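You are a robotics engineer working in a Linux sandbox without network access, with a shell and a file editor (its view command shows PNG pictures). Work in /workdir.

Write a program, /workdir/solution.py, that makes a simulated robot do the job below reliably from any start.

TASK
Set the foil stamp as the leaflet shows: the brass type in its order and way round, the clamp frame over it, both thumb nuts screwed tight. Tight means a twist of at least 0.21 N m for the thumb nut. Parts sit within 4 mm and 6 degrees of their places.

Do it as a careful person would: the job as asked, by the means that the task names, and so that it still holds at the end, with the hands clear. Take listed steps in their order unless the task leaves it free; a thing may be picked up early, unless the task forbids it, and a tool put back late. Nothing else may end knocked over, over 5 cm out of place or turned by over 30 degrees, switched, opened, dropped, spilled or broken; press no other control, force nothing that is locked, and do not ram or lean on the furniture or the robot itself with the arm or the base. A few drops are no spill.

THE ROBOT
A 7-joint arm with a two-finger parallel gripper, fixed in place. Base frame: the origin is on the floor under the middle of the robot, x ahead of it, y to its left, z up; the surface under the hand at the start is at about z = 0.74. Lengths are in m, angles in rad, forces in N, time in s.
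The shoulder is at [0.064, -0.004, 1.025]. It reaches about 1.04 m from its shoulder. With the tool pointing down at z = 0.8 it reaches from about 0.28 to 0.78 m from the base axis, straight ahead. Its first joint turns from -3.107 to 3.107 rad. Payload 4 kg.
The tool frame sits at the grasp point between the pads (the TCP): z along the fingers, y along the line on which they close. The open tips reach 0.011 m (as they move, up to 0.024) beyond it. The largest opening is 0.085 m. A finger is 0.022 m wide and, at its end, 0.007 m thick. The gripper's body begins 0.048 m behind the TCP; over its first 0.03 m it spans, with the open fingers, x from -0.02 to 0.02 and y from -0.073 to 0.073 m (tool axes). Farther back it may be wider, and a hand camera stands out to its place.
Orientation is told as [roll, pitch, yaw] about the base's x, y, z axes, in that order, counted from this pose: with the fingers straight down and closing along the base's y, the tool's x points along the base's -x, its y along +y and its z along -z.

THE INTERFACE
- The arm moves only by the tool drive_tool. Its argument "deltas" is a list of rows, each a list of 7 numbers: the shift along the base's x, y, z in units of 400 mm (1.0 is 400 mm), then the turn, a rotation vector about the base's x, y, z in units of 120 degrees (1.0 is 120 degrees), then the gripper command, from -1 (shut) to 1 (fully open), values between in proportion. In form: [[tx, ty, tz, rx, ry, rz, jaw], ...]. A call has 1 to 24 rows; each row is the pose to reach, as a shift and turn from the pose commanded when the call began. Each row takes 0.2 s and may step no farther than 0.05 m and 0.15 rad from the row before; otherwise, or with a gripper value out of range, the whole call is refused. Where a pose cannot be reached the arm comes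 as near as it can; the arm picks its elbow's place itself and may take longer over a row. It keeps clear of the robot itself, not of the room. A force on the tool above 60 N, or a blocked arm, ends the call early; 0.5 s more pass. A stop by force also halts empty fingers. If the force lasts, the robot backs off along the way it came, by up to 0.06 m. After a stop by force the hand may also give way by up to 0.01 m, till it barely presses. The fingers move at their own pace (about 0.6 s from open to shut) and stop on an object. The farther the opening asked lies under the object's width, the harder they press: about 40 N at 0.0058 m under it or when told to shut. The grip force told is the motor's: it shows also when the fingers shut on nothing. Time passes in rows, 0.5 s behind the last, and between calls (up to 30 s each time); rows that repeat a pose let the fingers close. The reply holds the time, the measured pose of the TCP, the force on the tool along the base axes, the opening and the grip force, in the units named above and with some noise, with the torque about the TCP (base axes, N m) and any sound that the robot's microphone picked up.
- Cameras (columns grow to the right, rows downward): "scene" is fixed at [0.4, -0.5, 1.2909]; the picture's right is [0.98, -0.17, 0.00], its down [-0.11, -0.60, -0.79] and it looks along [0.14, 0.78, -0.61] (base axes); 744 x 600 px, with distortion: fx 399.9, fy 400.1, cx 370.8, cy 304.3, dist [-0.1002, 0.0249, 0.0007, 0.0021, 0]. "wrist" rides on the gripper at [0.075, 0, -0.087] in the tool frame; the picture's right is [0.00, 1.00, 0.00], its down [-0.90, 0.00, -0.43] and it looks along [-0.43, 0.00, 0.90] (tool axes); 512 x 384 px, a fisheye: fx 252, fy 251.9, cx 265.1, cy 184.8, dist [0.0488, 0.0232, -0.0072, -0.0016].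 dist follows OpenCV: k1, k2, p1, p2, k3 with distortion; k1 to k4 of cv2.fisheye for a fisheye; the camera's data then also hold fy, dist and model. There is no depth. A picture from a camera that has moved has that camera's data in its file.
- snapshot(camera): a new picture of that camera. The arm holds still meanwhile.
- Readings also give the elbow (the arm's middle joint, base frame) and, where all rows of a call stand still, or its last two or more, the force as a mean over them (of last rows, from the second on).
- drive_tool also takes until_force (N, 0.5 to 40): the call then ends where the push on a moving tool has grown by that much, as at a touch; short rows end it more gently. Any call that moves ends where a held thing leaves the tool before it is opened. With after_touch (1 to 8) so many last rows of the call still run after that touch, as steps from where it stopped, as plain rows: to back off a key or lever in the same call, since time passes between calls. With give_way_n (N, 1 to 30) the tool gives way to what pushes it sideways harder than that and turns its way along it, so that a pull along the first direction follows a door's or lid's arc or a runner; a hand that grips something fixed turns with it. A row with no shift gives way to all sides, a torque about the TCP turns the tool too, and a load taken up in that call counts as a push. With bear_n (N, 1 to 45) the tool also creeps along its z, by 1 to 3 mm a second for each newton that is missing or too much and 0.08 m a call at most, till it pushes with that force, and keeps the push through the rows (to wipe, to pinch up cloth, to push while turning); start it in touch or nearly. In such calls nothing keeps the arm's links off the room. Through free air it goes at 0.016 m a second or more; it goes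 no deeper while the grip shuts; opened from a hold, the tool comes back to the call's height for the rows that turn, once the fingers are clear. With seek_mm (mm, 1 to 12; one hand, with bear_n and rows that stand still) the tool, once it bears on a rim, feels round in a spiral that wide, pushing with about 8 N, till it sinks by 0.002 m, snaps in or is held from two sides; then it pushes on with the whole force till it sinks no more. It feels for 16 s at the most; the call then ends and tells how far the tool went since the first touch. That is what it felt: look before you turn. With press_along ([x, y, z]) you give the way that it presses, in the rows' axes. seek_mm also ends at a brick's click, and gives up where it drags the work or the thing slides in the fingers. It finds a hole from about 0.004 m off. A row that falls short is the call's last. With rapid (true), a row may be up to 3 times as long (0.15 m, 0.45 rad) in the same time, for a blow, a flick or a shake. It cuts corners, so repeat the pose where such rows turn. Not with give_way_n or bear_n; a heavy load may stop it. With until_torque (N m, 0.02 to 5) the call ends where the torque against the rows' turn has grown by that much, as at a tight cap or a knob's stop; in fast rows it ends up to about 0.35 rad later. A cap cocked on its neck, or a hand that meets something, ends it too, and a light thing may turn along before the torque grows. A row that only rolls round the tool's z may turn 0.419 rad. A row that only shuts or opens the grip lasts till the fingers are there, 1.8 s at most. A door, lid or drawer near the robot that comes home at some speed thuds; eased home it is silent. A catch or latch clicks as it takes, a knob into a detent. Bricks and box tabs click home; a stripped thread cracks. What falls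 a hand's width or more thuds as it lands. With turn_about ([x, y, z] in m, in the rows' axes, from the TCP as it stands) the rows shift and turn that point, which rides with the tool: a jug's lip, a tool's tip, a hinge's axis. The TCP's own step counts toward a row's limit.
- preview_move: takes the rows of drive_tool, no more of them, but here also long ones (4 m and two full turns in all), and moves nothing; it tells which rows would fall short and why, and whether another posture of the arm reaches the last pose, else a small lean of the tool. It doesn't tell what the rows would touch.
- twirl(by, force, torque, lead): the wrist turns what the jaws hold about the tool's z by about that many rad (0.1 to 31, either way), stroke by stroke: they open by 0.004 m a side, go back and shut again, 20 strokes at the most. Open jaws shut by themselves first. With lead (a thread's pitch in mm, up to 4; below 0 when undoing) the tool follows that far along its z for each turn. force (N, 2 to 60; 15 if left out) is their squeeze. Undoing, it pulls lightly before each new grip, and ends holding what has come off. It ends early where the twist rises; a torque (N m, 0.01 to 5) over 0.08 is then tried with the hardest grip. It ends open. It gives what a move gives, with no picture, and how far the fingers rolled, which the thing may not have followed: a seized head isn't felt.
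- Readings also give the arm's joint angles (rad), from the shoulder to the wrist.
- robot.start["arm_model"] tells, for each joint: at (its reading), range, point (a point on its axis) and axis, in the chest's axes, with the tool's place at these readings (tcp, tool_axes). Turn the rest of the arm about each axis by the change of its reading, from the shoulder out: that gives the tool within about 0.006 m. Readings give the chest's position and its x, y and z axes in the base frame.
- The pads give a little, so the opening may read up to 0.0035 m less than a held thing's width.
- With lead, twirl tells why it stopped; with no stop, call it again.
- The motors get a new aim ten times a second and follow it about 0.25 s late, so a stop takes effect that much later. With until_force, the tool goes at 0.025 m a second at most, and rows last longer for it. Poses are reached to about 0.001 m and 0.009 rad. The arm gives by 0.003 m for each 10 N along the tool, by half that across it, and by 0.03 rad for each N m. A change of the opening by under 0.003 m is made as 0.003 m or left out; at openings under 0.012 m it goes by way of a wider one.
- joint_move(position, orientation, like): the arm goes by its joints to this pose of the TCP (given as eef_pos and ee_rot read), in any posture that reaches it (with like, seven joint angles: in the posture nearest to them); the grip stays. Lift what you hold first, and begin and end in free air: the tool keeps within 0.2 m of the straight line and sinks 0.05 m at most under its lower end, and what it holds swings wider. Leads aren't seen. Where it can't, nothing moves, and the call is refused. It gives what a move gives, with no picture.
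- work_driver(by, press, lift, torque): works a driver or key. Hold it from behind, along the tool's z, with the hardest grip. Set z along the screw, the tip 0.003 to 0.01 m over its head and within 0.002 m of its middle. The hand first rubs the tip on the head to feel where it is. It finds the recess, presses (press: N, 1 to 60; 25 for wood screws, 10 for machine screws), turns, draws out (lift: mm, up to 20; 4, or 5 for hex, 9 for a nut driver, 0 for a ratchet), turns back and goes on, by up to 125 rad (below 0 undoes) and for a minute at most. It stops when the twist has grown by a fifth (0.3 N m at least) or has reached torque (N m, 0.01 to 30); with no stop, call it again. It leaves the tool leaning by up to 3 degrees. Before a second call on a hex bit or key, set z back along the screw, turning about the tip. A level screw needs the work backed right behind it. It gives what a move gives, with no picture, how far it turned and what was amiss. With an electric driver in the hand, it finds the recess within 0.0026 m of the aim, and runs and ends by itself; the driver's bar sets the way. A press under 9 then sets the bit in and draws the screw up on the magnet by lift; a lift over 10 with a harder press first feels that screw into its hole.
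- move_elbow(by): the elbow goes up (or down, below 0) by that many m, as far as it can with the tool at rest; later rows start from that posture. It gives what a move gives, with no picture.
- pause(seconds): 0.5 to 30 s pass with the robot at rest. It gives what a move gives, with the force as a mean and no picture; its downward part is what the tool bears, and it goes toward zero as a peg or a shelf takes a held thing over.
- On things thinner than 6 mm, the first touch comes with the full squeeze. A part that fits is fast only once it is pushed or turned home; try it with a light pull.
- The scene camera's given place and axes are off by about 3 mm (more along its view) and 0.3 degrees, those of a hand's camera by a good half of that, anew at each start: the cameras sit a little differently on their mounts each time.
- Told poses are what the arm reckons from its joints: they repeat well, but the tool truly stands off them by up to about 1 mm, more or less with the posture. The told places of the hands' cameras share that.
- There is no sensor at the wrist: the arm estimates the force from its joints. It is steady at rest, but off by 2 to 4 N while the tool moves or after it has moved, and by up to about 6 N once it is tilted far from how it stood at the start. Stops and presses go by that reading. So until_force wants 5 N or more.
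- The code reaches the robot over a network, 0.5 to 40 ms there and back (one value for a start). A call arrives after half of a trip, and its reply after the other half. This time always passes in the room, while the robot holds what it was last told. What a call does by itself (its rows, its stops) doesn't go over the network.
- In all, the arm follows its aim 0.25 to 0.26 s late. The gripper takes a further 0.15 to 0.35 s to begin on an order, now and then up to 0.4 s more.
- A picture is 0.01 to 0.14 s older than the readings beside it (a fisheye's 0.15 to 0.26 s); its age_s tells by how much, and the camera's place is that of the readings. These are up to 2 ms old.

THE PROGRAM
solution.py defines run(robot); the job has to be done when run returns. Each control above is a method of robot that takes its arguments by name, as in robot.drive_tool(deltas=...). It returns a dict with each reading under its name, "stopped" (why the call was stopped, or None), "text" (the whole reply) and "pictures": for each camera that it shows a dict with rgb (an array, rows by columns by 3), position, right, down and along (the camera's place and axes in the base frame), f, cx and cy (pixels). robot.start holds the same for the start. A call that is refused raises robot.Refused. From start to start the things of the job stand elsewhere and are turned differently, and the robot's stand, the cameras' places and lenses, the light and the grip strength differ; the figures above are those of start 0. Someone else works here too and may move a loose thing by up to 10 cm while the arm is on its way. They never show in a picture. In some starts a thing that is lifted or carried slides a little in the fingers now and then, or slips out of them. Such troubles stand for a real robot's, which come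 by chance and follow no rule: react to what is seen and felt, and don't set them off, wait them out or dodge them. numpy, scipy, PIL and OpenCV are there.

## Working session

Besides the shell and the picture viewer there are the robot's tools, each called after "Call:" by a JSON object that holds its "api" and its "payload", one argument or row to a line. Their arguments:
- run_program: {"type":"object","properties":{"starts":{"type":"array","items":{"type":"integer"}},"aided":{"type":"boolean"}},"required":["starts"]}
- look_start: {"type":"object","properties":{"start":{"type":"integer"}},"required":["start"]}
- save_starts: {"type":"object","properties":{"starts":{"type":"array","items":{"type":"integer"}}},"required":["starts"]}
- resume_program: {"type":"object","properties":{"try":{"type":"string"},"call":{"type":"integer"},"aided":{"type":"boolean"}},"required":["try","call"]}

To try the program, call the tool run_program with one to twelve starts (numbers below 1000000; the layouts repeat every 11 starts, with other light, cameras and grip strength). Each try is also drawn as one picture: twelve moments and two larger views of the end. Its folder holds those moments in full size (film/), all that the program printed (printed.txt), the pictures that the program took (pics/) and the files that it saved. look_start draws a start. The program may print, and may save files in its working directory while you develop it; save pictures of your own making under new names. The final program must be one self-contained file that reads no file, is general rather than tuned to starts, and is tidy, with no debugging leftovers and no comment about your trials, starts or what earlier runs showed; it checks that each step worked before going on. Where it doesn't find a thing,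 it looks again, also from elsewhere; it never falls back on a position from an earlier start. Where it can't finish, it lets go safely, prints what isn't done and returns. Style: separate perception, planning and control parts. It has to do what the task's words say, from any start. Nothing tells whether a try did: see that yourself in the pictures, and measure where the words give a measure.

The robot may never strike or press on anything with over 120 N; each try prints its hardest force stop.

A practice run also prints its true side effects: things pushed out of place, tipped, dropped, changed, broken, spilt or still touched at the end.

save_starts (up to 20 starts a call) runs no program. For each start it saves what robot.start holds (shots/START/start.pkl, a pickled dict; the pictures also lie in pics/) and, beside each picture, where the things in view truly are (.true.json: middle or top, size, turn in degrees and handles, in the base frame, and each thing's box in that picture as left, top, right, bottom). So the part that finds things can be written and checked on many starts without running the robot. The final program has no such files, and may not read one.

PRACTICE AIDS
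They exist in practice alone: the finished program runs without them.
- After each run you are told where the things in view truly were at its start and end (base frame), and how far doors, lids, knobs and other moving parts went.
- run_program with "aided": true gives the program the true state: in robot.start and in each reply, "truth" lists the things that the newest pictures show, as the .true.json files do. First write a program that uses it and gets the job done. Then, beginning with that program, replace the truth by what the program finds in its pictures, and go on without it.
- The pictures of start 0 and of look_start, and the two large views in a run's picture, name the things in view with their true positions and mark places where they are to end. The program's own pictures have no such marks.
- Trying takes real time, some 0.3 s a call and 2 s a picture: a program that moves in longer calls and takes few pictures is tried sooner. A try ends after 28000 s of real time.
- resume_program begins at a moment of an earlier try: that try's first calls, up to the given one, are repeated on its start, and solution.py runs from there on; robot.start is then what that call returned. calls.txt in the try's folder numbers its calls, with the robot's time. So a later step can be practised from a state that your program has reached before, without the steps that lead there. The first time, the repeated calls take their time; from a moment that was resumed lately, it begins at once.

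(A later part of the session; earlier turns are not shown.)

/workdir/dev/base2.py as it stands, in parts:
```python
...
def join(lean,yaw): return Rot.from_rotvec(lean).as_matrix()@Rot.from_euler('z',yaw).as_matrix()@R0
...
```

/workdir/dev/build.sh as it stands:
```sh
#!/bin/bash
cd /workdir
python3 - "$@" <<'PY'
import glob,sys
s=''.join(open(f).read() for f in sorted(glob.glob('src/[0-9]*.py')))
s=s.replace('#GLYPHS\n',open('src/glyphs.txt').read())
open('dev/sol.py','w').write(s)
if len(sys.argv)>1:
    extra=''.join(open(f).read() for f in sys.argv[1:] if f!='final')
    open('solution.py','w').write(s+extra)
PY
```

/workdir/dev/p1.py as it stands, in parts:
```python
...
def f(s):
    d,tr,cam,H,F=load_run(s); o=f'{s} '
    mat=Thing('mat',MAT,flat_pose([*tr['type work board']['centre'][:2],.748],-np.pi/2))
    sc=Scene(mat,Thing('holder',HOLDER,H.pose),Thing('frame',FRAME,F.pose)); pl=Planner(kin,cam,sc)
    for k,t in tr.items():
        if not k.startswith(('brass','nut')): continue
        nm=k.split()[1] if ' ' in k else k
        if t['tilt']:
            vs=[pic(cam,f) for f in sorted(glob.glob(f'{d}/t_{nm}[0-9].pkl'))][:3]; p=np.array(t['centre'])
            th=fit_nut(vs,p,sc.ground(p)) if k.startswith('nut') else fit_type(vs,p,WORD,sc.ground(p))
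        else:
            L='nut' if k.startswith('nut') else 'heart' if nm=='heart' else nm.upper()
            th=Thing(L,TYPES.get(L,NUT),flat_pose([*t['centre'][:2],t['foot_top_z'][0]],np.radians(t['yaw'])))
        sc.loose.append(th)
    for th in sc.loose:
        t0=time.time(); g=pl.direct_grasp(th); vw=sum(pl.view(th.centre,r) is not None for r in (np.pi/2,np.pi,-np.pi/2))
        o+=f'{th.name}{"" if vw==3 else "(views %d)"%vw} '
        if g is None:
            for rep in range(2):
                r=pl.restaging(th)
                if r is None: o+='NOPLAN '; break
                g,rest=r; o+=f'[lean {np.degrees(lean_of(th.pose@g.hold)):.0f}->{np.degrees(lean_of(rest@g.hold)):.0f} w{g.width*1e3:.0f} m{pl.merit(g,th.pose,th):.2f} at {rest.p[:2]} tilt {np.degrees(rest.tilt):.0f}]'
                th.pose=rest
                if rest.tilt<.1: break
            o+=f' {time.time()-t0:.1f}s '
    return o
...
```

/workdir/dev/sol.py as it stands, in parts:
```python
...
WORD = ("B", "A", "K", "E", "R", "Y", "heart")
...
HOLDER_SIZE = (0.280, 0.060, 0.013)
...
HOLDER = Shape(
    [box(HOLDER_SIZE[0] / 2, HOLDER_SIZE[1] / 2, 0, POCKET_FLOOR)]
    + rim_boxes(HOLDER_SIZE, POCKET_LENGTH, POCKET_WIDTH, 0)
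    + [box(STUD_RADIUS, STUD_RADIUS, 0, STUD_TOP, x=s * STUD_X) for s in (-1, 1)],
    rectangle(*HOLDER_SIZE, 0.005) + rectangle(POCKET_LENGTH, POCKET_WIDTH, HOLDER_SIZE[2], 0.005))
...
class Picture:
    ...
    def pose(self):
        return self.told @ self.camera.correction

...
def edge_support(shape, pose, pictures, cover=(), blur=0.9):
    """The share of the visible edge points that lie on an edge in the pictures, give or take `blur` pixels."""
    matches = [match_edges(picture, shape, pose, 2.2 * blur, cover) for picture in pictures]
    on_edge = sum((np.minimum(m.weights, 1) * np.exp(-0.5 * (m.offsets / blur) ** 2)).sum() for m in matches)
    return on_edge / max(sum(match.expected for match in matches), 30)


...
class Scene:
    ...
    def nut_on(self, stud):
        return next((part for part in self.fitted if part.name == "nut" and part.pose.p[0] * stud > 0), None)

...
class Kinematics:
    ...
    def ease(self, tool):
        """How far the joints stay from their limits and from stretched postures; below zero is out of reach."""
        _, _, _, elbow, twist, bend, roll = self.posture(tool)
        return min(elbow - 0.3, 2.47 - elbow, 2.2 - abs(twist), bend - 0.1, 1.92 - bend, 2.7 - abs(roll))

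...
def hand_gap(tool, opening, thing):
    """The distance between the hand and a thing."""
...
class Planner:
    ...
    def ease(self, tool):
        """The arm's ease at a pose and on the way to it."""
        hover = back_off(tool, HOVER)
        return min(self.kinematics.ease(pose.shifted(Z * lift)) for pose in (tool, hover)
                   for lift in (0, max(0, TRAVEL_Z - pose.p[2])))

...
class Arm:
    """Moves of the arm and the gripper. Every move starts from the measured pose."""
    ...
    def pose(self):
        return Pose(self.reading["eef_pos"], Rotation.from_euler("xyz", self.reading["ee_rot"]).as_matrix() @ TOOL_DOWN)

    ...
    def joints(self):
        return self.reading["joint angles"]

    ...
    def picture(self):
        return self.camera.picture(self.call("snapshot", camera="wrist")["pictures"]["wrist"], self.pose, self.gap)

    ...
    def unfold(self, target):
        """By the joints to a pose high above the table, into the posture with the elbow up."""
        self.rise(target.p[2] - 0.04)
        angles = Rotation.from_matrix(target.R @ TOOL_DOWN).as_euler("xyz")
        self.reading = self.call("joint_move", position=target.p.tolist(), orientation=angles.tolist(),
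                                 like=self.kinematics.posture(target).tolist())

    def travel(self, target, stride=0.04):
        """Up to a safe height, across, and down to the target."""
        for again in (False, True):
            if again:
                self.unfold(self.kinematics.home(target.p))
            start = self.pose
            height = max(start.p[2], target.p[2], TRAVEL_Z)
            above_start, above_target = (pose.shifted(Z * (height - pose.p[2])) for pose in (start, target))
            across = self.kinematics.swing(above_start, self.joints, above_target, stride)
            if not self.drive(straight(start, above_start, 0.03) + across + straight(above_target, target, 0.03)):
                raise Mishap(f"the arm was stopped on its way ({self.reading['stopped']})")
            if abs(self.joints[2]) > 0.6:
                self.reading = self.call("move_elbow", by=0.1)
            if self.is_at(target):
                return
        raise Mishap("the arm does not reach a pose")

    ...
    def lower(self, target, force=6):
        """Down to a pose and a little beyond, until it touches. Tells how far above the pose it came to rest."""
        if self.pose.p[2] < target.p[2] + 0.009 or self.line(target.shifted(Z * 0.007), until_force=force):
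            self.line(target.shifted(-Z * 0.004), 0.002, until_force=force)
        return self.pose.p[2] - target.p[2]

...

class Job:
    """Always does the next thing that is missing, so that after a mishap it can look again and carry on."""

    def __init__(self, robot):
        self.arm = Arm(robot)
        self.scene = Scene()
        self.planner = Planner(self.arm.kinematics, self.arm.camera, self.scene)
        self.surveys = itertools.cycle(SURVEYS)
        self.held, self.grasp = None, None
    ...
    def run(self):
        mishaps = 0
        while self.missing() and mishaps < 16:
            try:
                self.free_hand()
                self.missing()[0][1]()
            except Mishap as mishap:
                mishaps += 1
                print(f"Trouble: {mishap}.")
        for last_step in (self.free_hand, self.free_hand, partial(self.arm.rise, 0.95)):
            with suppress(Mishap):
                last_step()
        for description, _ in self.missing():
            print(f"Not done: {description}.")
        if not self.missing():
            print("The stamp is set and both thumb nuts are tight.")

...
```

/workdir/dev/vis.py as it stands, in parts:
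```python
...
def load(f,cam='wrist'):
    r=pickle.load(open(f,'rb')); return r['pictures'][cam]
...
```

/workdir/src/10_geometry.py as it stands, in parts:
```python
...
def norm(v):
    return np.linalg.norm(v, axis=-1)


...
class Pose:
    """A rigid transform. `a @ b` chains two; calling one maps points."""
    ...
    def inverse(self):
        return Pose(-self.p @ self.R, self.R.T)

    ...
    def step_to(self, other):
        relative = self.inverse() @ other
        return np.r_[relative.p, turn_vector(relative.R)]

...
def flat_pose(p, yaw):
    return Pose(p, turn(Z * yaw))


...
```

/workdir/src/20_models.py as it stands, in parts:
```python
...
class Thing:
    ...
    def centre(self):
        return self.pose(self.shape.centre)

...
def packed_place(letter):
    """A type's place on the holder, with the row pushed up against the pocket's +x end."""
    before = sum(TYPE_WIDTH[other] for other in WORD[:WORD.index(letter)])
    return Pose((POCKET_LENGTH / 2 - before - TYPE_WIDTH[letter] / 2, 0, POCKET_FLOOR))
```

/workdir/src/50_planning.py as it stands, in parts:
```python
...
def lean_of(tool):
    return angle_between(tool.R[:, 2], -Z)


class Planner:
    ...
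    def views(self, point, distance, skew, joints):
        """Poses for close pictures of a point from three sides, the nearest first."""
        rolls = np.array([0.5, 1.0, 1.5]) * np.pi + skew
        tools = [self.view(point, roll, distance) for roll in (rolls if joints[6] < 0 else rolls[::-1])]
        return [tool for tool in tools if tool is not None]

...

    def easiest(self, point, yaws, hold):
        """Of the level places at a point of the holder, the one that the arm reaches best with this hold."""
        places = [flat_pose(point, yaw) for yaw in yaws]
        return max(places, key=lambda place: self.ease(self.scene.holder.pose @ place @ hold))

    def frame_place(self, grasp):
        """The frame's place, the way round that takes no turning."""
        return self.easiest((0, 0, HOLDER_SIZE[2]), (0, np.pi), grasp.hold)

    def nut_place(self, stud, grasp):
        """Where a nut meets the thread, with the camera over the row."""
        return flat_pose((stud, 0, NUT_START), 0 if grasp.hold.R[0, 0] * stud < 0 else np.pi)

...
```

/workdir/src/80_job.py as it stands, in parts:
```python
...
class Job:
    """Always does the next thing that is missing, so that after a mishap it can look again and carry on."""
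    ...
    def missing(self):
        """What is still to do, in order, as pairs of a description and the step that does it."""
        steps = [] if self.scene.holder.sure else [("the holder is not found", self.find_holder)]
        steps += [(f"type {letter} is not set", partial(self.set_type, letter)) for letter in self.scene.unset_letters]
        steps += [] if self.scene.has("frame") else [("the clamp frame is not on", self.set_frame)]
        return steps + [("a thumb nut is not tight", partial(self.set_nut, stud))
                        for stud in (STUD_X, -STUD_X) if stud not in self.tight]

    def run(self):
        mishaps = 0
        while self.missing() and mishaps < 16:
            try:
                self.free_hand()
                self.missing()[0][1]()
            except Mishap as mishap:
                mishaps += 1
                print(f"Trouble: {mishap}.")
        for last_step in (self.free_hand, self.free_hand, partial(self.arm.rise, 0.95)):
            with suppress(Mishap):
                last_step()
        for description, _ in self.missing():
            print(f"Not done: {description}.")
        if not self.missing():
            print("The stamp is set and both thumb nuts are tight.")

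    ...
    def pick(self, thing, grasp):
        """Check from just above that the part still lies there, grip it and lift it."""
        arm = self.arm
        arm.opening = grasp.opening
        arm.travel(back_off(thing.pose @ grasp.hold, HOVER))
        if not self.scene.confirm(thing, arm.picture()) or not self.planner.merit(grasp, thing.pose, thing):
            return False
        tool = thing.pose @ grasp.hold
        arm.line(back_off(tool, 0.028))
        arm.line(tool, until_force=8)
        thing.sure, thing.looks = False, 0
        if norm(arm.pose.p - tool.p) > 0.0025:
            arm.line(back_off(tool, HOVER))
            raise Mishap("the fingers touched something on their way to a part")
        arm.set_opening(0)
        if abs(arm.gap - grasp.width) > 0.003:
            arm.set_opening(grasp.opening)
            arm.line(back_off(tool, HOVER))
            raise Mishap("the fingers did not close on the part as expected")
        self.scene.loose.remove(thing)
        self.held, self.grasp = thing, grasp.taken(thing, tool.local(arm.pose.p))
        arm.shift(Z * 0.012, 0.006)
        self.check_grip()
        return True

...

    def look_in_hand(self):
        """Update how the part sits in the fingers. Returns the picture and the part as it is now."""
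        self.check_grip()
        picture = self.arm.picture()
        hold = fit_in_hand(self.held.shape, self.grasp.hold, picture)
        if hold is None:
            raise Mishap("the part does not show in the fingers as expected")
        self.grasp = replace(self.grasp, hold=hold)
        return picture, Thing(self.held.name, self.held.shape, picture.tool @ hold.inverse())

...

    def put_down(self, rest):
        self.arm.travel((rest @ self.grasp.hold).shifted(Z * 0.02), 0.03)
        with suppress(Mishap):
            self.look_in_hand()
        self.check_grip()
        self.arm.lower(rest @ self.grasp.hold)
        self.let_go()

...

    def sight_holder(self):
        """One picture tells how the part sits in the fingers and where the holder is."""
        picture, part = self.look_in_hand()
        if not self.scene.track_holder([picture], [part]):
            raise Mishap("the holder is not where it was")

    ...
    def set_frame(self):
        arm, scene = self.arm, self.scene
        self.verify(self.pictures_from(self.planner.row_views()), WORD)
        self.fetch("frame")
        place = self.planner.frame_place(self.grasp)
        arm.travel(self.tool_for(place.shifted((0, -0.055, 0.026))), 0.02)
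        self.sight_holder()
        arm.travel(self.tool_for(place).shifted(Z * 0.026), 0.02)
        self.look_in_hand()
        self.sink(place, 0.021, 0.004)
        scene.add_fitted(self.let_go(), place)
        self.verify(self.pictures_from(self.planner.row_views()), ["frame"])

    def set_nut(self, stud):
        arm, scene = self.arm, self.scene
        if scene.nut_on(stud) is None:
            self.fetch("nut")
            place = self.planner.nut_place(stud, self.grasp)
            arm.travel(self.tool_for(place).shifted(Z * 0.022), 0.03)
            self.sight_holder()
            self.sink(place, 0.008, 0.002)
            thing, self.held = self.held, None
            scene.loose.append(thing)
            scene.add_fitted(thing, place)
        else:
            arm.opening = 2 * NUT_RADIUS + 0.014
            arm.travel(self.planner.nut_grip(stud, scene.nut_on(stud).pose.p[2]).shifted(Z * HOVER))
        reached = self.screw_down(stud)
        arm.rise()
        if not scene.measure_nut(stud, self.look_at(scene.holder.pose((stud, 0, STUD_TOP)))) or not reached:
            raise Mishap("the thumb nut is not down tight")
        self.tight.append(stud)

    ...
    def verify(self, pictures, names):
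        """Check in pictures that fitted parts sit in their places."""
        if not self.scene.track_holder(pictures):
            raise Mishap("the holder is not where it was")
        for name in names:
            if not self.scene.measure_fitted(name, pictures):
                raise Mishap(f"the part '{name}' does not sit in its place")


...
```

View /tmp/a1.png

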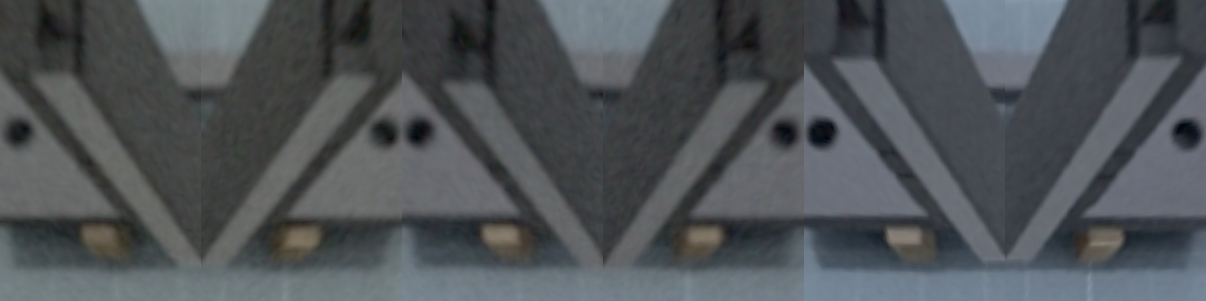

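```bash
cd /workdir && df -h . | tail -1 && python3 - <<'E'
p='/workdir/src/50_planning.py'; s=open(p).read()
a=s.index("    def easiest("); b=s.index("    def nut_place(")
s=s[:a]+'''    def frame_place(self, frame):
        """The frame's place, the way round that takes the least turning."""
        return flat_pose((0, 0, HOLDER_SIZE[2]), 0 if frame.pose.R[:, 0] @ self.scene.holder.pose.R[:, 0] > 0 else np.pi)

'''+s[b:]
open(p,'w').write(s)
p='/workdir/src/80_job.py'; s=open(p).read()
s=s.replace("frame_place(self.grasp)","frame_place(self.held)")
open(p,'w').write(s)
E
cat > dev/log.py <<'E'


# ---- development only: recorder and trace ----
import pickle, time as _time, traceback as _tb
np.set_printoptions(suppress=True,precision=2,linewidth=200)
TR=[]; STATE={}
def tr(*a):
    rec=STATE.get('rec'); TR.append(f"[{rec.n if rec else 0} t={rec.t if rec else 0:.0f}] "+' '.join(str(x) for x in a))
def _pack(r):
    r=dict(r); r['pictures']={k:{**v,'rgb':cv2.imencode('.png',np.asarray(v['rgb']))[1]} for k,v in r.get('pictures',{}).items() if k=='wrist'}
    return r
class Recorder:
    def __init__(s,robot):
        s.robot=robot; s.start=robot.start; s.Refused=robot.Refused; s.log=[('start',{},_pack(robot.start))]; s.n=0; s.t=0; s.truth=robot.start.get('truth')
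    def __getattr__(s,name):
        def f(**k):
            try: r=getattr(s.robot,name)(**k)
            except s.robot.Refused as e:
                s.log.append((name,k,str(e))); raise
            s.log.append((name,k,_pack(r) if name=='snapshot' else {**r,'pictures':{}})); s.n+=1; s.t=r.get('time',s.t)
            if name=='snapshot': s.truth=r.get('truth')
            if r.get('stopped') and 'until_force' not in k: tr('STOP',name,r['stopped'])
            for key in r:
                if 'sound' in key or 'hear' in key: tr('SOUND',r[key])
            if name in('move_elbow','joint_move') or 'seek_mm' in k: tr(name,'seek' if 'seek_mm' in k else '',r['joint angles'],r['stopped'])
            return r
        return f
def _true(name,pose,shape):
    t=STATE['rec'].truth
    if not t: return ''
    c=pose(shape.centre+(Z*.00135 if name in WORD or name=='brass' else 0)); key={'frame':'frame','nut':'nut','brass':'brass'}.get(name,f'brass {name.lower()} ')
    t=[x for x in t if key in x['name']]
    if not t: return 'notruth'
    t=min(t,key=lambda x:norm(c-x['centre']))
    return f"err{(c-t['centre'])*1e3} yaw{(np.degrees(pose.yaw)-t['yaw']+90)%180-90 if name!='nut' else 0:.1f} tilt{np.degrees(pose.tilt):.0f}/{t['tilt']}"
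def _th(t): return f"{t.name}{'' if t.sure else '?'}({t.centre[0]*1e3:.0f},{t.centre[1]*1e3:.0f}{',t%d'%np.degrees(t.pose.tilt) if t.pose.tilt>.01 else ''})"
def _wrap(owner,name,after,before=None):
    g=owner if isinstance(owner,dict) else None
    f=g[name] if g else getattr(owner,name)
    def w(*a,**k):
        pre=before(*a,**k) if before else None
        try: r=f(*a,**k)
        except Mishap as e:
            if not getattr(e,'seen',0): tr('MISHAP',name,e); e.seen=1
            raise
        if after:
            m=after(r,pre,*a,**k)
            if m: tr(name,m)
        return r
    if g: g[name]=w
    else: setattr(owner,name,w)
def _st(step): return f"d{step[:3]*1e3} r{np.degrees(step[3:])}"
_wrap(Job,'find_holder',lambda r,p,j:f"holder {j.scene.holder.pose.p*1e3} {np.degrees(j.scene.holder.pose.yaw):.2f} {j.scene.holder.sure} cam {_st(Pose().step_to(j.arm.camera.correction))} "+' '.join(map(_th,j.scene.loose)))
_wrap(Job,'search',lambda r,p,j:' '.join(map(_th,j.scene.loose)))
_wrap(Job,'examine',lambda r,p,j,t:f"{p} -> {_th(t) if t in j.scene.loose else 'GONE'} {_true(t.name,t.pose,t.shape)}"+('' if t.sure and t in j.scene.loose else ' | '+' '.join(map(_th,j.scene.loose))),lambda j,t:_th(t))
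_wrap(Scene,'confirm',lambda r,p,s,t,pic:f"{t.name} {r} {_st(p.step_to(t.pose))} sup {edge_support(t.shape,t.pose,[pic]):.2f} {_true(t.name,t.pose,t.shape)}",lambda s,t,pic:t.pose)
_wrap(Job,'pick',lambda r,p,j,t,g:f"{t.name} {r} lean {np.degrees(lean_of(j.arm.pose)):.0f} gap {j.arm.gap} grip {j.arm.reading['grasp_force']} q{j.arm.joints}")
_wrap(Job,'look_in_hand',lambda r,p,j:f"{r[1].name} {_st(p.inverse().step_to(j.grasp.hold.inverse()))} sup {edge_support(r[1].shape,r[1].pose,[r[0]]):.2f} {_true(r[1].name,r[1].pose,r[1].shape)}",lambda j:j.grasp.hold)
_wrap(Scene,'track_holder',lambda r,p,s,ps,cover=():f"{r} {_st(p.step_to(s.holder.pose))} sup {edge_support(HOLDER,s.holder.pose,ps,list(cover)+s.loose+s.fitted_things):.2f}",lambda s,*a:s.holder.pose)
_wrap(Arm,'lower',lambda r,p,a,t,**k:f"{r*1e3:.1f} {_st(t.step_to(a.pose))} F{a.reading['force']}")
_wrap(Arm,'feel_in',lambda r,p,a,t:f"{r*1e3:.1f} {_st(t.step_to(a.pose))}")
_wrap(Arm,'twirl',lambda r,p,a,x,t:f"{x} {t:.2f} -> {r} z {a.pose.p[2]:.4f} {a.reading['stopped']}")
_wrap(Scene,'measure_fitted',lambda r,p,s,n,ps:f"{n} {r} "+(f"{([q for q in s.fitted if q.name==n][0].pose.p-(packed_place(n).p if n in WORD else 0))[:2]*1e3}" if r else ''))
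_wrap(Scene,'measure_nut',lambda r,p,s,st,ps:f"{r} {s.nut_on(st).pose.p[2]*1e3 if s.nut_on(st) else None} "+str([(t['foot_top_z'],t['yaw']) for t in STATE['rec'].truth or [] if 'nut' in t['name']]))
_wrap(Job,'put_down',lambda r,p,j,rest:f"at {rest.p*1e3} tilt {np.degrees(rest.tilt):.0f}")
for _n in ('fetch','restage','set_type','set_frame','set_nut','free_hand','sink','verify','sight_holder'): _wrap(Job,_n,None)
for _n in ('travel','settle','call'): _wrap(Arm,_n,None)
def run(robot):
    rec=STATE['rec']=Recorder(robot); t0=_time.process_time()
    try:
        STATE['job']=job=Job(rec); job.run()
    except Exception:
        tr(_tb.format_exc()); print(_tb.format_exc()[-600:])
    finally:
        tr('cpu',round(_time.process_time()-t0))
        if not getattr(robot,'replay',0):
            open('trace.txt','w').write('\n'.join(TR)+'\n'); pickle.dump(rec.log,open('log.pkl','wb'))
E
dev/build.sh final dev/log.py && python3 -c "import solution"
```

```text
/dev/vda        252G  2.1G   80G   3% /
```

Call:
{"api": "run_program", "payload": {
  "starts": [7],
  "aided": true
}}

```text
start 7: the program ran to its end; ended at 1148 s after 702 calls; force stops 0; side effects: none; picture: runs/012_start7/film.png
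truly, at the start (base frame, m): brass heart type middle [0.72, 0.289, 0.76], turned -172.0 degrees; brass y type middle [0.638, 0.407, 0.76], turned 33.0 degrees; brass r type middle [0.613, -0.182, 0.76], turned 104.0 degrees; brass e type middle [0.515, 0.283, 0.76], turned 41.0 degrees; brass k type middle [0.656, -0.279, 0.752], turned -136.0 degrees; brass a type middle [0.755, -0.079, 0.76], turned -23.0 degrees; brass b type middle [0.624, 0.331, 0.76], turned -69.0 degrees; clamp frame middle [0.537, 0.1, 0.758], turned -90.0 degrees; thumb nut middle [0.549, -0.069, 0.754], turned 150.0 degrees; thumb nut middle [0.482, -0.203, 0.754], turned 89.0 degrees; type work board middle [0.622, 0.1, 0.748], turned -90.0 degrees
truly, at the end (base frame, m): brass heart type middle [0.522, 0.32, 0.76], turned 90.0 degrees; brass y type middle [0.641, 0.139, 0.768], turned -90.0 degrees; brass r type middle [0.642, 0.116, 0.768], turned -90.0 degrees; brass e type middle [0.642, 0.097, 0.768], turned -90.0 degrees; brass k type middle [0.641, 0.077, 0.768], turned -90.0 degrees; brass a type middle [0.642, 0.053, 0.768], turned -90.0 degrees; brass b type middle [0.641, 0.03, 0.768], turned -90.0 degrees; clamp frame middle [0.537, 0.1, 0.758], turned -90.0 degrees; thumb nut middle [0.549, -0.069, 0.754], turned 150.0 degrees; thumb nut middle [0.482, -0.203, 0.754], turned 89.0 degrees; type work board middle [0.622, 0.1, 0.748], turned -90.0 degrees; type holder middle [0.642, 0.1, 0.763], turned -90.0 degrees
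Trouble: the type has slid too far in the fingers.
Trouble: the type has slid too far in the fingers.
Trouble: the type has slid too far in the fingers.
Trouble: the type has slid too far in the fingers.
Trouble: the type has slid too far in the fingers.
Trouble: the type has slid too far in the fingers.
Trouble: the type has slid too far in the fingers.
Trouble: the type has slid too far in the fingers.
Trouble: the type has slid too far in the fingers.
Trouble: the type has slid too far in the fingers.
Trouble: the type has slid too far in the fingers.
Trouble: the type has slid too far in the fingers.
Trouble: the type has slid too far in the fingers.
Trouble: the type has slid too far in the fingers.
Trouble: the type has slid too far in the fingers.
Trouble: the type has slid too far in the fingers.
Not done: type heart is not set.
Not done: the clamp frame is not on.
Not done: a thumb nut is not tight.
Not done: a thumb nut is not tight.
```

```bash
cd /workdir && head -90 runs/012_start7/trace.txt | cut -c1-220; tail -1 runs/012_start7/trace.txt
```

```text
head: cannot open 'runs/012_start7/trace.txt' for reading: No such file or directory
tail: cannot open 'runs/012_start7/trace.txt' for reading: No such file or directory
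```

```bash
cd /workdir && ls -la runs/012_start7 | head -20; ls runs/012_start7/pics | wc -l; ls runs/012_start7/pics | head -5; du -sh runs/012_start7
```

```text
total 1336
drwxr-xr-x  4 agent agent    4096 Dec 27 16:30 .
drwxr-xr-x 23 agent agent    4096 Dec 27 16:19 ..
-rw-r--r--  1 agent agent   15718 Jan  1  1970 calls.txt
drwxr-xr-x  2 agent agent    4096 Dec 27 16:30 film
-rw-r--r--  1 agent agent 1225126 Jan  1  1970 film.png
drwxr-xr-x  2 agent agent   16384 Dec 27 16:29 pics
-rw-r--r--  1 agent agent     958 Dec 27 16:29 printed.txt
-rw-r--r--  1 agent agent   87493 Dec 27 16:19 solution.py
356
000_scene.json
000_scene.png
000_wrist.json
000_wrist.png
005_wrist.json
47M	runs/012_start7
```

```bash
cd /workdir && python3 - <<'E'
p='dev/log.py'; s=open(p).read()
s=s.replace("if not getattr(robot,'replay',0):","if not STATE.get('replay'):")
s=s.replace("{**v,'rgb':cv2.imencode('.png',np.asarray(v['rgb']))[1]}","{**v,'rgb':None}")
s+="\nMOST_MISHAPS=5\n"
s=s.replace("for _n in ('fetch'","_wrap(Planner,'can_place',lambda r,p,pl,t,g:None if r else f\"ease {pl.ease(t):.2f} \"+str([(_th(x),round(hand_gap(t,g.width,x)*1e3,1)) for x in pl.scene.things if hand_gap(t,g.width,x)<.003]))\nfor _n in ('fetch'")
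open(p,'w').write(s)
p='src/80_job.py'; s=open(p).read()
s=s.replace("mishaps < 16","mishaps < MOST_MISHAPS").replace("class Job:","MOST_MISHAPS = 16\n\n\nclass Job:")
open(p,'w').write(s)
E
cat > dev/replay.py <<'E'
import pickle, cv2, numpy as np, sys, glob, os, types
def load_code(run=None):
    src=open(f'{run}/solution.py').read() if run else open('/workdir/dev/sol.py').read()+open('/workdir/dev/log.py').read()
    m=types.ModuleType('S'); sys.modules['S']=m; exec(compile(src,'S.py','exec'),m.__dict__); m.STATE['replay']=1; return m
class Stop(BaseException): pass
class Fake:
    class Refused(Exception): pass
    def __init__(s,run,until=10**9):
        s.run=run; s.log=pickle.load(open(run+'/log.pkl','rb')); s.i=0; s.until=until
        s.files=sorted(glob.glob(run+'/pics/*_wrist.png')); s.k=0; s.start=s.fill(s.log[0][2])
    def fill(s,r):
        if r['pictures']:
            r=dict(r); r['pictures']={'wrist':{**r['pictures']['wrist'],'rgb':cv2.imread(s.files[s.k])[...,::-1]}}; s.k+=1
        return r
    def __getattr__(s,name):
        def f(**k):
            s.i+=1
            if s.i>s.until or s.i>=len(s.log): raise Stop('end')
            n,kk,r=s.log[s.i]
            if n!=name: raise Stop(f'diverged at {s.i}: {name} vs {n}')
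            if isinstance(r,str): raise s.Refused(r)
            return s.fill(r)
        return f
def replay(run,until=10**9,own=True,hook=None):
    """returns module, job; all pictures are in module.PICS by call number"""
    m=load_code(run if own else None); m.PICS={}
    f=m.Arm.picture
    def picture(a):
        p=f(a); m.PICS[m.STATE['rec'].n]=p; return p
    m.Arm.picture=picture
    if hook: hook(m)
    try: m.run(Fake(run,until))
    except Stop as e: m.tr(e)
    return m,m.STATE['job']
E
dev/build.sh final dev/log.py && python3 -c "import solution"; head -20 runs/012_start7/calls.txt; ls runs/012_start7/pics | head -12
```

```text
1 1.3 s drive_tool
2 5.5 s joint_move
3 6.6 s drive_tool
4 6.7 s snapshot
5 9.2 s drive_tool
6 9.2 s snapshot
7 13.1 s drive_tool
8 16.6 s drive_tool
9 18.0 s move_elbow
10 18.1 s snapshot
11 20.6 s drive_tool
12 20.6 s snapshot
13 22.9 s drive_tool
14 22.9 s snapshot
15 30.9 s drive_tool
16 34.8 s drive_tool
17 35.7 s drive_tool
18 35.7 s snapshot
19 37.6 s drive_tool
20 37.7 s snapshot
000_scene.json
000_scene.png
000_wrist.json
000_wrist.png
005_wrist.json
005_wrist.png
007_wrist.json
007_wrist.png
012_wrist.json
012_wrist.png
015_wrist.json
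015_wrist.png
```

Call:
{"api": "run_program", "payload": {
  "starts": [7,2],
  "aided": true
}}

```text
start 7: the program ran to its end; ended at 609 s after 394 calls; force stops 0; side effects: none; picture: runs/013_start7/film.png
truly, at the start (base frame, m): brass heart type middle [0.72, 0.289, 0.76], turned -172.0 degrees; brass y type middle [0.638, 0.407, 0.76], turned 33.0 degrees; brass r type middle [0.613, -0.182, 0.76], turned 104.0 degrees; brass e type middle [0.515, 0.283, 0.76], turned 41.0 degrees; brass k type middle [0.656, -0.279, 0.752], turned -136.0 degrees; brass a type middle [0.755, -0.079, 0.76], turned -23.0 degrees; brass b type middle [0.624, 0.331, 0.76], turned -69.0 degrees; clamp frame middle [0.537, 0.1, 0.758], turned -90.0 degrees; thumb nut middle [0.549, -0.069, 0.754], turned 150.0 degrees; thumb nut middle [0.482, -0.203, 0.754], turned 89.0 degrees; type work board middle [0.622, 0.1, 0.748], turned -90.0 degrees
truly, at the end (base frame, m): brass heart type middle [0.522, 0.3, 0.76], turned 90.0 degrees; brass y type middle [0.643, 0.139, 0.768], turned -90.0 degrees; brass r type middle [0.642, 0.116, 0.768], turned -90.0 degrees; brass e type middle [0.643, 0.097, 0.768], turned -90.0 degrees; brass k type middle [0.643, 0.076, 0.768], turned -90.0 degrees; brass a type middle [0.642, 0.052, 0.768], turned -90.0 degrees; brass b type middle [0.642, 0.03, 0.768], turned -90.0 degrees; clamp frame middle [0.537, 0.1, 0.758], turned -90.0 degrees; thumb nut middle [0.549, -0.069, 0.754], turned 150.0 degrees; thumb nut middle [0.482, -0.203, 0.754], turned 89.0 degrees; type work board middle [0.622, 0.1, 0.748], turned -90.0 degrees; type holder middle [0.642, 0.1, 0.763], turned -90.0 degrees; foil stamp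 leaflet middle [0.899, 0.078, 0.873], turned -90.0 degrees
Trouble: the type has slid too far in the fingers.
Trouble: the type has slid too far in the fingers.
Trouble: the type has slid too far in the fingers.
Trouble: the type has slid too far in the fingers.
Trouble: the type has slid too far in the fingers.
Not done: type heart is not set.
Not done: the clamp frame is not on.
Not done: a thumb nut is not tight.
Not done: a thumb nut is not tight.

start 2: the program ran to its end; ended at 798 s after 456 calls; force stops 0; side effects: none; picture: runs/013_start2/film.png
truly, at the start (base frame, m): brass heart type middle [0.728, 0.075, 0.76], turned 6.0 degrees; brass y type middle [0.584, 0.283, 0.76], turned -20.0 degrees; brass r type middle [0.696, -0.235, 0.76], turned -117.0 degrees; brass e type middle [0.549, 0.347, 0.76], turned -170.0 degrees; brass k type middle [0.574, -0.238, 0.76], turned -99.0 degrees; brass a type middle [0.589, -0.112, 0.76], turned 148.0 degrees; brass b type middle [0.713, 0.413, 0.76], turned 166.0 degrees; clamp frame middle [0.537, 0.1, 0.758], turned -90.0 degrees; thumb nut middle [0.343, -0.035, 0.746], turned -93.0 degrees; thumb nut middle [0.422, -0.141, 0.746], turned -139.0 degrees
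truly, at the end (base frame, m): brass heart type middle [0.728, 0.075, 0.76], turned 6.0 degrees; brass y type middle [0.584, 0.283, 0.76], turned -20.0 degrees; brass r type middle [0.696, -0.235, 0.76], turned -117.0 degrees; brass e type middle [0.549, 0.347, 0.76], turned -170.0 degrees; brass k type middle [0.574, -0.238, 0.76], turned -99.0 degrees; brass a type middle [0.589, -0.112, 0.76], turned 148.0 degrees; brass b type middle [0.521, -0.161, 0.76], turned -90.0 degrees; clamp frame middle [0.537, 0.1, 0.758], turned -90.0 degrees; thumb nut middle [0.343, -0.035, 0.746], turned -93.0 degrees; thumb nut middle [0.422, -0.141, 0.746], turned -139.0 degrees; type work board middle [0.622, 0.1, 0.748], turned -90.0 degrees; type holder middle [0.642, 0.1, 0.763], turned -90.0 degrees
Trouble: the type has slid too far in the fingers.
Trouble: the type has slid too far in the fingers.
Trouble: the part 'B' was not found or not taken up.
Trouble: the part 'B' was not found or not taken up.
Trouble: the type has slid too far in the fingers.
Not done: type B is not set.
Not done: type A is not set.
Not done: type K is not set.
Not done: type E is not set.
Not done: type R is not set.
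Not done: type Y is not set.
Not done: type heart is not set.
Not done: the clamp frame is not on.
Not done: a thumb nut is not tight.
Not done: a thumb nut is not tight.
```

```bash
cd /workdir; head -75 runs/013_start7/trace.txt | cut -c1-200; tail -1 runs/013_start7/trace.txt; echo; head -30 runs/013_start2/trace.txt | cut -c1-220
```

```text
[2 t=6] joint_move  [0.569, 0.621, -0.014, 1.218, -0.166, 1.196, 1.049] None
[9 t=18] move_elbow  [0.71, 0.531, 0.546, 1.449, -0.073, 1.278, -1.766] None
[26 t=47] move_elbow  [0.613, 0.909, 0.326, 1.293, 0.024, 1.08, -1.969] None
[31 t=52] find_holder holder [642.02 100.72 748.37] -90.08 True cam d[-0.34  0.82 -3.05] r[0.04 0.04 0.05] frame(537,100) brass?(752,-78) heart?(720,289) B?(622,330) brass?(650,-272) Y?(635,409) R?(61
[37 t=67] examine nut?(655,19) -> GONE err[105.78  88.14   0.2 ] yaw0.0 tilt0/0 | frame(537,100) brass?(752,-78) heart?(720,289) B?(622,330) brass?(650,-272) Y?(635,409) R?(611,-181) E?(514,284) nut?(
[39 t=71] move_elbow  [0.166, 0.99, -0.251, 1.103, 0.239, 1.073, 1.449] None
[44 t=79] examine nut?(655,182) -> GONE err[105.62 250.95   0.2 ] yaw0.0 tilt0/0 | frame(537,100) brass?(752,-78) heart?(720,289) B?(622,330) brass?(650,-272) Y?(635,409) R?(611,-181) E?(514,284) nut?
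[50 t=88] examine B?(622,330) -> B(626,332) err[1.94 0.73 0.  ] yaw-0.2 tilt0/0
[52 t=90] confirm B True d[ 0.49 -0.79  0.  ] r[ 0.    0.   -0.18] sup 0.88 err[ 1.37 -0.02  0.  ] yaw-0.4 tilt0/0
[56 t=95] pick B True lean 0 gap 0.024 grip 39.8 q[0.459, 1.082, -0.202, 0.911, 0.201, 1.169, 1.292]
[58 t=98] look_in_hand B d[-0.78  0.13  0.67] r[-0.01  0.13 -0.04] sup 0.92 err[-0.56 -0.03  0.18] yaw0.1 tilt0/0
[58 t=98] track_holder True d[-0.51 -0.66 -0.  ] r[0.   0.   0.06] sup 0.90
[64 t=106] look_in_hand B d[-0.48  0.01  0.41] r[ 0.02  0.35 -0.05] sup 0.93 err[-0.51  0.34  1.13] yaw0.0 tilt1/1
[64 t=106] track_holder True d[ 0.06  0.04 -0.  ] r[0. 0. 0.] sup 0.84
[66 t=109] lower 0.8 d[-0.03  0.65 -0.83] r[-0.    0.25  0.08] F[-0.8, 0.0, -0.3]
[71 t=113] track_holder True d[1.32 0.28 0.  ] r[ 0.  -0.  -0.1] sup 0.94
[71 t=113] measure_fitted B True [0.08 0.93]
[77 t=123] examine brass?(752,-78) -> A(754,-78) err[-0.58  0.8   0.  ] yaw0.4 tilt0/0
[79 t=127] confirm A True d[0.64 0.64 0.  ] r[-0.   0.  -0.6] sup 0.88 err[0.25 1.14 0.  ] yaw-0.2 tilt0/0
[83 t=132] pick A True lean 0 gap 0.024 grip 39.8 q[-0.072, 1.206, 0.161, 0.604, -0.15, 1.337, -0.243]
[85 t=135] look_in_hand A d[-0.    0.01  1.31] r[0.03 0.19 0.04] sup 0.91 err[-0.48  0.2   1.52] yaw0.1 tilt0/0
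[85 t=135] track_holder True d[-1.79  0.82  0.  ] r[ 0.   -0.    0.02] sup 0.88
[90 t=141] look_in_hand A d[0.95 0.06 0.96] r[-0.02 -0.62  0.04] sup 0.77 err[-0.03 -0.5   2.47] yaw-0.2 tilt1/0
[90 t=141] track_holder True d[ 0.75 -0.3  -0.  ] r[ 0.    0.   -0.11] sup 0.91
[90 t=141] can_place ease 0.83 [('holder(642,101)', np.float64(0.2))]
[90 t=141] MISHAP set_type the type has slid too far in the fingers
[94 t=146] look_in_hand A d[-0.51 -0.    0.12] r[0.01 1.47 0.03] sup 0.91 err[1.15 0.12 2.45] yaw-0.1 tilt2/1
[96 t=149] lower 2.7 d[ 0.08  0.33 -2.69] r[-0.15  0.16  0.09] F[0.9, -0.5, 0.3]
[98 t=152] put_down at [ 523.14 -140.92  748.  ] tilt 0
[104 t=162] examine A?(523,-141) -> A(523,-140) err[ 0.07 -0.42  0.  ] yaw-0.4 tilt0/0
[107 t=168] confirm A True d[-0.13  0.29  0.  ] r[ 0.   -0.    0.59] sup 0.93 err[-0.06 -0.12  0.  ] yaw0.2 tilt0/0
[111 t=172] pick A True lean 0 gap 0.024 grip 39.5 q[-0.295, 0.724, -0.003, 1.709, 0.01, 0.707, 0.29]
[113 t=176] look_in_hand A d[0.36 0.03 1.29] r[ 0.    0.02 -0.01] sup 0.91 err[0.25 0.17 1.72] yaw-0.3 tilt0/0
[113 t=176] track_holder True d[ 1.08  0.81 -0.  ] r[0.   0.   0.18] sup 0.91
[119 t=184] look_in_hand A d[0.2  0.03 0.1 ] r[ 0.   -0.36  0.  ] sup 0.83 err[-0.38 -0.02  1.57] yaw0.2 tilt0/0
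[119 t=184] track_holder True d[-1.35 -0.87 -0.  ] r[ 0.    0.   -0.21] sup 0.84
[124 t=191] lower 1.0 d[ 0.17 -0.2  -1.01] r[ 0.12 -0.06 -0.4 ] F[0.0, 1.1, 0.3]
[129 t=196] track_holder True d[ 0.05 -0.97 -0.  ] r[0.   0.   0.31] sup 0.93
[129 t=196] measure_fitted A True [-0.48  0.16]
[137 t=208] examine brass?(650,-272) -> K(656,-279) err[ 0.44 -0.3   0.  ] yaw0.2 tilt0/0
[139 t=212] confirm K True d[ 1.39 -0.18  0.  ] r[-0.    0.   -0.95] sup 0.88 err[-0.68 -1.13  0.  ] yaw-0.7 tilt0/0
[143 t=216] pick K True lean 0 gap 0.024 grip 39.9 q[-0.485, 1.091, -0.115, 0.901, 0.106, 1.157, 1.145]
[145 t=220] look_in_hand K d[-1.66 -0.03  1.6 ] r[ 0.03 -0.07  0.  ] sup 0.89 err[ 0.04 -0.2   1.6 ] yaw-0.2 tilt0/1
[145 t=220] track_holder True d[ 1.76  0.45 -0.  ] r[ 0.   -0.   -0.21] sup 0.91
[151 t=228] look_in_hand K d[-0.29  0.    0.28] r[ 0.02  0.15 -0.03] sup 0.90 err[0.25 1.01 1.97] yaw0.2 tilt0/0
[151 t=228] track_holder True d[-0.61  0.44 -0.  ] r[ 0.   -0.    0.12] sup 0.87
[156 t=236] lower 1.5 d[ 0.02  0.29 -1.51] r[ 0.24 -0.04  0.05] F[-0.2, 1.8, 1.3]
[161 t=240] track_holder True d[ 0.34 -0.65 -0.  ] r[ 0.    0.   -0.21] sup 0.92
[161 t=240] measure_fitted K True [-0.16  0.82]
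[167 t=250] examine E?(514,284) -> E(515,283) err[-0.26  0.45  0.  ] yaw-0.3 tilt0/0
[169 t=254] confirm E True d[-0.49 -0.52  0.  ] r[ 0.    0.   -0.21] sup 0.93 err[-0.29 -0.27  0.  ] yaw-0.5 tilt0/0
[173 t=259] pick E True lean 0 gap 0.024 grip 39.3 q[0.524, 0.806, -0.049, 1.517, 0.047, 0.824, 0.122]
[176 t=265] look_in_hand E d[-0.22 -0.01  0.27] r[ 0.01 -0.53 -0.03] sup 0.91 err[0.09 0.13 1.14] yaw-0.3 tilt1/0
[176 t=265] track_holder True d[-0.39  0.95  0.  ] r[0.  0.  0.2] sup 0.89
[182 t=272] look_in_hand E d[-0.09 -0.02  0.03] r[-0.02  0.16 -0.01] sup 0.84 err[-0.09  0.26  1.26] yaw0.2 tilt0/0
[182 t=272] track_holder True d[ 0.45 -0.21 -0.  ] r[ 0.    0.   -0.17] sup 0.84
[187 t=280] lower 0.1 d[-0.19 -0.12 -0.1 ] r[-0.13  0.2   0.2 ] F[-1.7, 0.8, 1.3]
[192 t=285] track_holder True d[-0.64  0.1  -0.  ] r[0.   0.   0.24] sup 0.92
[192 t=285] measure_fitted E True [-1.26  0.81]
[198 t=294] examine R?(611,-181) -> brass?(611,-181) err[-2.1   0.67  0.  ] yaw-4.0 tilt0/0 | frame(537,100) heart?(720,289) Y?(635,409) brass?(611,-181) nut?(550,-69) nut?(482,-202)
[204 t=304] examine brass?(611,-181) -> R(613,-182) err[0.26 0.34 0.  ] yaw-0.0 tilt0/0
[206 t=306] confirm R True d[-0.77 -0.57  0.  ] r[-0.    0.    0.07] sup 0.89 err[ 0.99 -0.26  0.  ] yaw0.0 tilt0/0
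[210 t=311] pick R True lean 0 gap 0.024 grip 39.4 q[-0.11, 0.925, 0.417, 1.307, -0.398, 0.991, -0.733]
[213 t=318] look_in_hand R d[ 0.23 -0.09  1.51] r[0.02 0.24 0.01] sup 0.92 err[0.18 0.7  1.97] yaw-0.2 tilt0/0
[213 t=318] track_holder True d[0.61 0.38 0.  ] r[ 0.    0.   -0.41] sup 0.93
[219 t=326] look_in_hand R d[-0.38 -0.01  0.43] r[-0.01  0.14  0.01] sup 0.93 err[-0.07  0.54  1.9 ] yaw-0.4 tilt0/0
[219 t=326] track_holder True d[-0.87 -1.84 -0.  ] r[ 0.   -0.    0.15] sup 0.73
[224 t=334] lower 1.6 d[ 0.16  0.12 -1.58] r[-0.01  0.09 -0.32] F[-0.4, 1.1, 0.4]
[229 t=338] track_holder True d[ 0.92  0.67 -0.  ] r[ 0.   -0.    0.08] sup 0.91
[229 t=338] measure_fitted R True [-0.24 -0.31]
[235 t=348] examine Y?(635,409) -> Y(637,407) err[-0.69 -0.42 -0.  ] yaw-0.4 tilt0/0
[237 t=352] confirm Y True d[0.69 0.18 0.  ] r[ 0.    0.   -0.13] sup 0.90 err[-0.2  0.1 -0. ] yaw-0.5 tilt0/0
[241 t=357] pick Y True lean 0 gap 0.024 grip 39.5 q[0.593, 1.243, -0.086, 0.527, 0.084, 1.374, -0.068]
[244 t=362] look_in_hand Y d[0.36 0.02 1.58] r[0.02 0.08 0.03] sup 0.90 err[-0.21 -1.03  1.54] yaw-0.3 tilt0/0
[244 t=362] track_holder True d[-0.67  1.58  0.  ] r[0.   0.   0.13] sup 0.89
[394 t=609] cpu 21

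[2 t=11] joint_move  [0.553, 0.625, -0.038, 1.215, -0.152, 1.196, 1.033] None
[9 t=23] move_elbow  [0.698, 0.522, 0.531, 1.452, -0.07, 1.271, -1.763] None
[26 t=52] move_elbow  [0.599, 0.913, 0.3, 1.281, 0.051, 1.087, -1.995] None
[31 t=57] find_holder holder [641.78  99.84 752.98] -89.99 True cam d[-0.22  3.14 -2.34] r[-0.01 -0.08  0.11] frame(537,99) heart?(727,75) B?(716,412) R?(695,-234) K?(573,-241) Y?(584,281) A?(588,-114) E?(548,348) nut?(3
[37 t=73] move_elbow  [-0.07, 0.92, -0.157, 1.246, 0.145, 0.99, 1.491] None
[38 t=73] examine nut?(652,16) -> GONE err[229.98 157.12   8.2 ] yaw0.0 tilt0/0 | frame(537,99) heart?(727,75) B?(716,412) R?(695,-234) K?(573,-241) Y?(584,281) A?(588,-114) E?(548,348) nut?(342,-33) nut?(422,-141) nut?(
[44 t=84] examine B?(716,412) -> brass?(716,412) err[ 3.46 -1.43  0.  ] yaw4.0 tilt0/0 | frame(537,99) heart?(727,75) brass?(716,412) R?(695,-234) K?(573,-241) Y?(584,281) A?(588,-114) E?(548,348) nut?(342,-33) nut?(422,
[47 t=92] joint_move  [0.56, 0.586, -0.012, 1.539, 0.007, 1.016, -0.002] None
[54 t=104] examine brass?(716,412) -> B(711,411) err[-2.28 -2.45  0.  ] yaw-0.7 tilt0/0
[57 t=112] confirm B True d[ 2.05 -2.61  0.  ] r[0.   0.   1.02] sup 0.81 err[-3.61  0.59  0.  ] yaw0.3 tilt0/0
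[61 t=117] pick B True lean 27 gap 0.0239 grip 34.4 q[0.878, 1.189, 0.464, 0.813, -0.051, 0.911, -0.963]
[63 t=122] move_elbow  [0.885, 0.899, 0.136, 1.415, 0.417, 1.004, -2.096] None
[64 t=122] look_in_hand B d[-0.61  0.39  6.02] r[-0.09 -0.35  0.03] sup 0.89 err[-2.01  2.93  6.1 ] yaw0.1 tilt0/0
[66 t=125] lower 5.8 d[ 2.4   0.64 -5.27] r[-0.35  0.27 -0.11] F[2.1, 0.3, 1.3]
[68 t=127] put_down at [522.27 277.42 748.  ] tilt 0
[74 t=138] move_elbow  [0.351, 0.817, -0.297, 1.473, 0.274, 0.892, 1.379] None
[75 t=138] examine B?(522,277) -> B(525,275) err[0.62 0.42 0.  ] yaw1.5 tilt0/0
[78 t=145] confirm B True d[2.84 1.23 0.  ] r[ 0.    0.   -2.18] sup 0.74 err[-1.92  2.19  0.  ] yaw-0.6 tilt0/0
[82 t=150] pick B True lean 0 gap 0.0239 grip 33.8 q[0.806, 0.852, 0.482, 1.511, -0.468, 0.894, -1.227]
[85 t=156] look_in_hand B d[-1.87  0.34  5.23] r[-0.1   0.71  0.02] sup 0.88 err[-0.05 -1.97  5.01] yaw-0.3 tilt1/1
[85 t=156] track_holder True d[-0.44  0.37 -0.  ] r[ 0.    0.   -0.03] sup 0.91
[85 t=156] can_place ease 0.83 [('holder(642,100)', np.float64(-2.2))]
[85 t=156] MISHAP set_type the type has slid too far in the fingers
[88 t=159] look_in_hand B d[-0.71  0.05  1.01] r[-0.01 -0.16 -0.01] sup 0.92 err[ 0.11 -1.18  6.32] yaw0.1 tilt0/0
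[90 t=162] lower 6.2 d[ 0.1  -0.02 -6.16] r[-0.01  0.03 -0.12] F[-0.6, 1.3, 2.2]
[92 t=164] put_down at [ 521.97 -162.58  748.  ] tilt 0
[98 t=174] move_elbow  [-0.145, 0.709, 0.281, 1.686, -0.26, 0.778, -1.361] None
[99 t=174] examine B?(522,-162) -> B(522,-161) err[-0.1  0.4  0. ] yaw-0.5 tilt0/0
[102 t=183] move_elbow  [-0.391, 0.689, -0.094, 1.676, 0.091, 0.777, 1.815] None
[103 t=183] confirm B False d[0. 0. 0.] r[0. 0. 0.] sup 0.41 err[-0.1  0.4  0. ] yaw-0.5 tilt0/0
```

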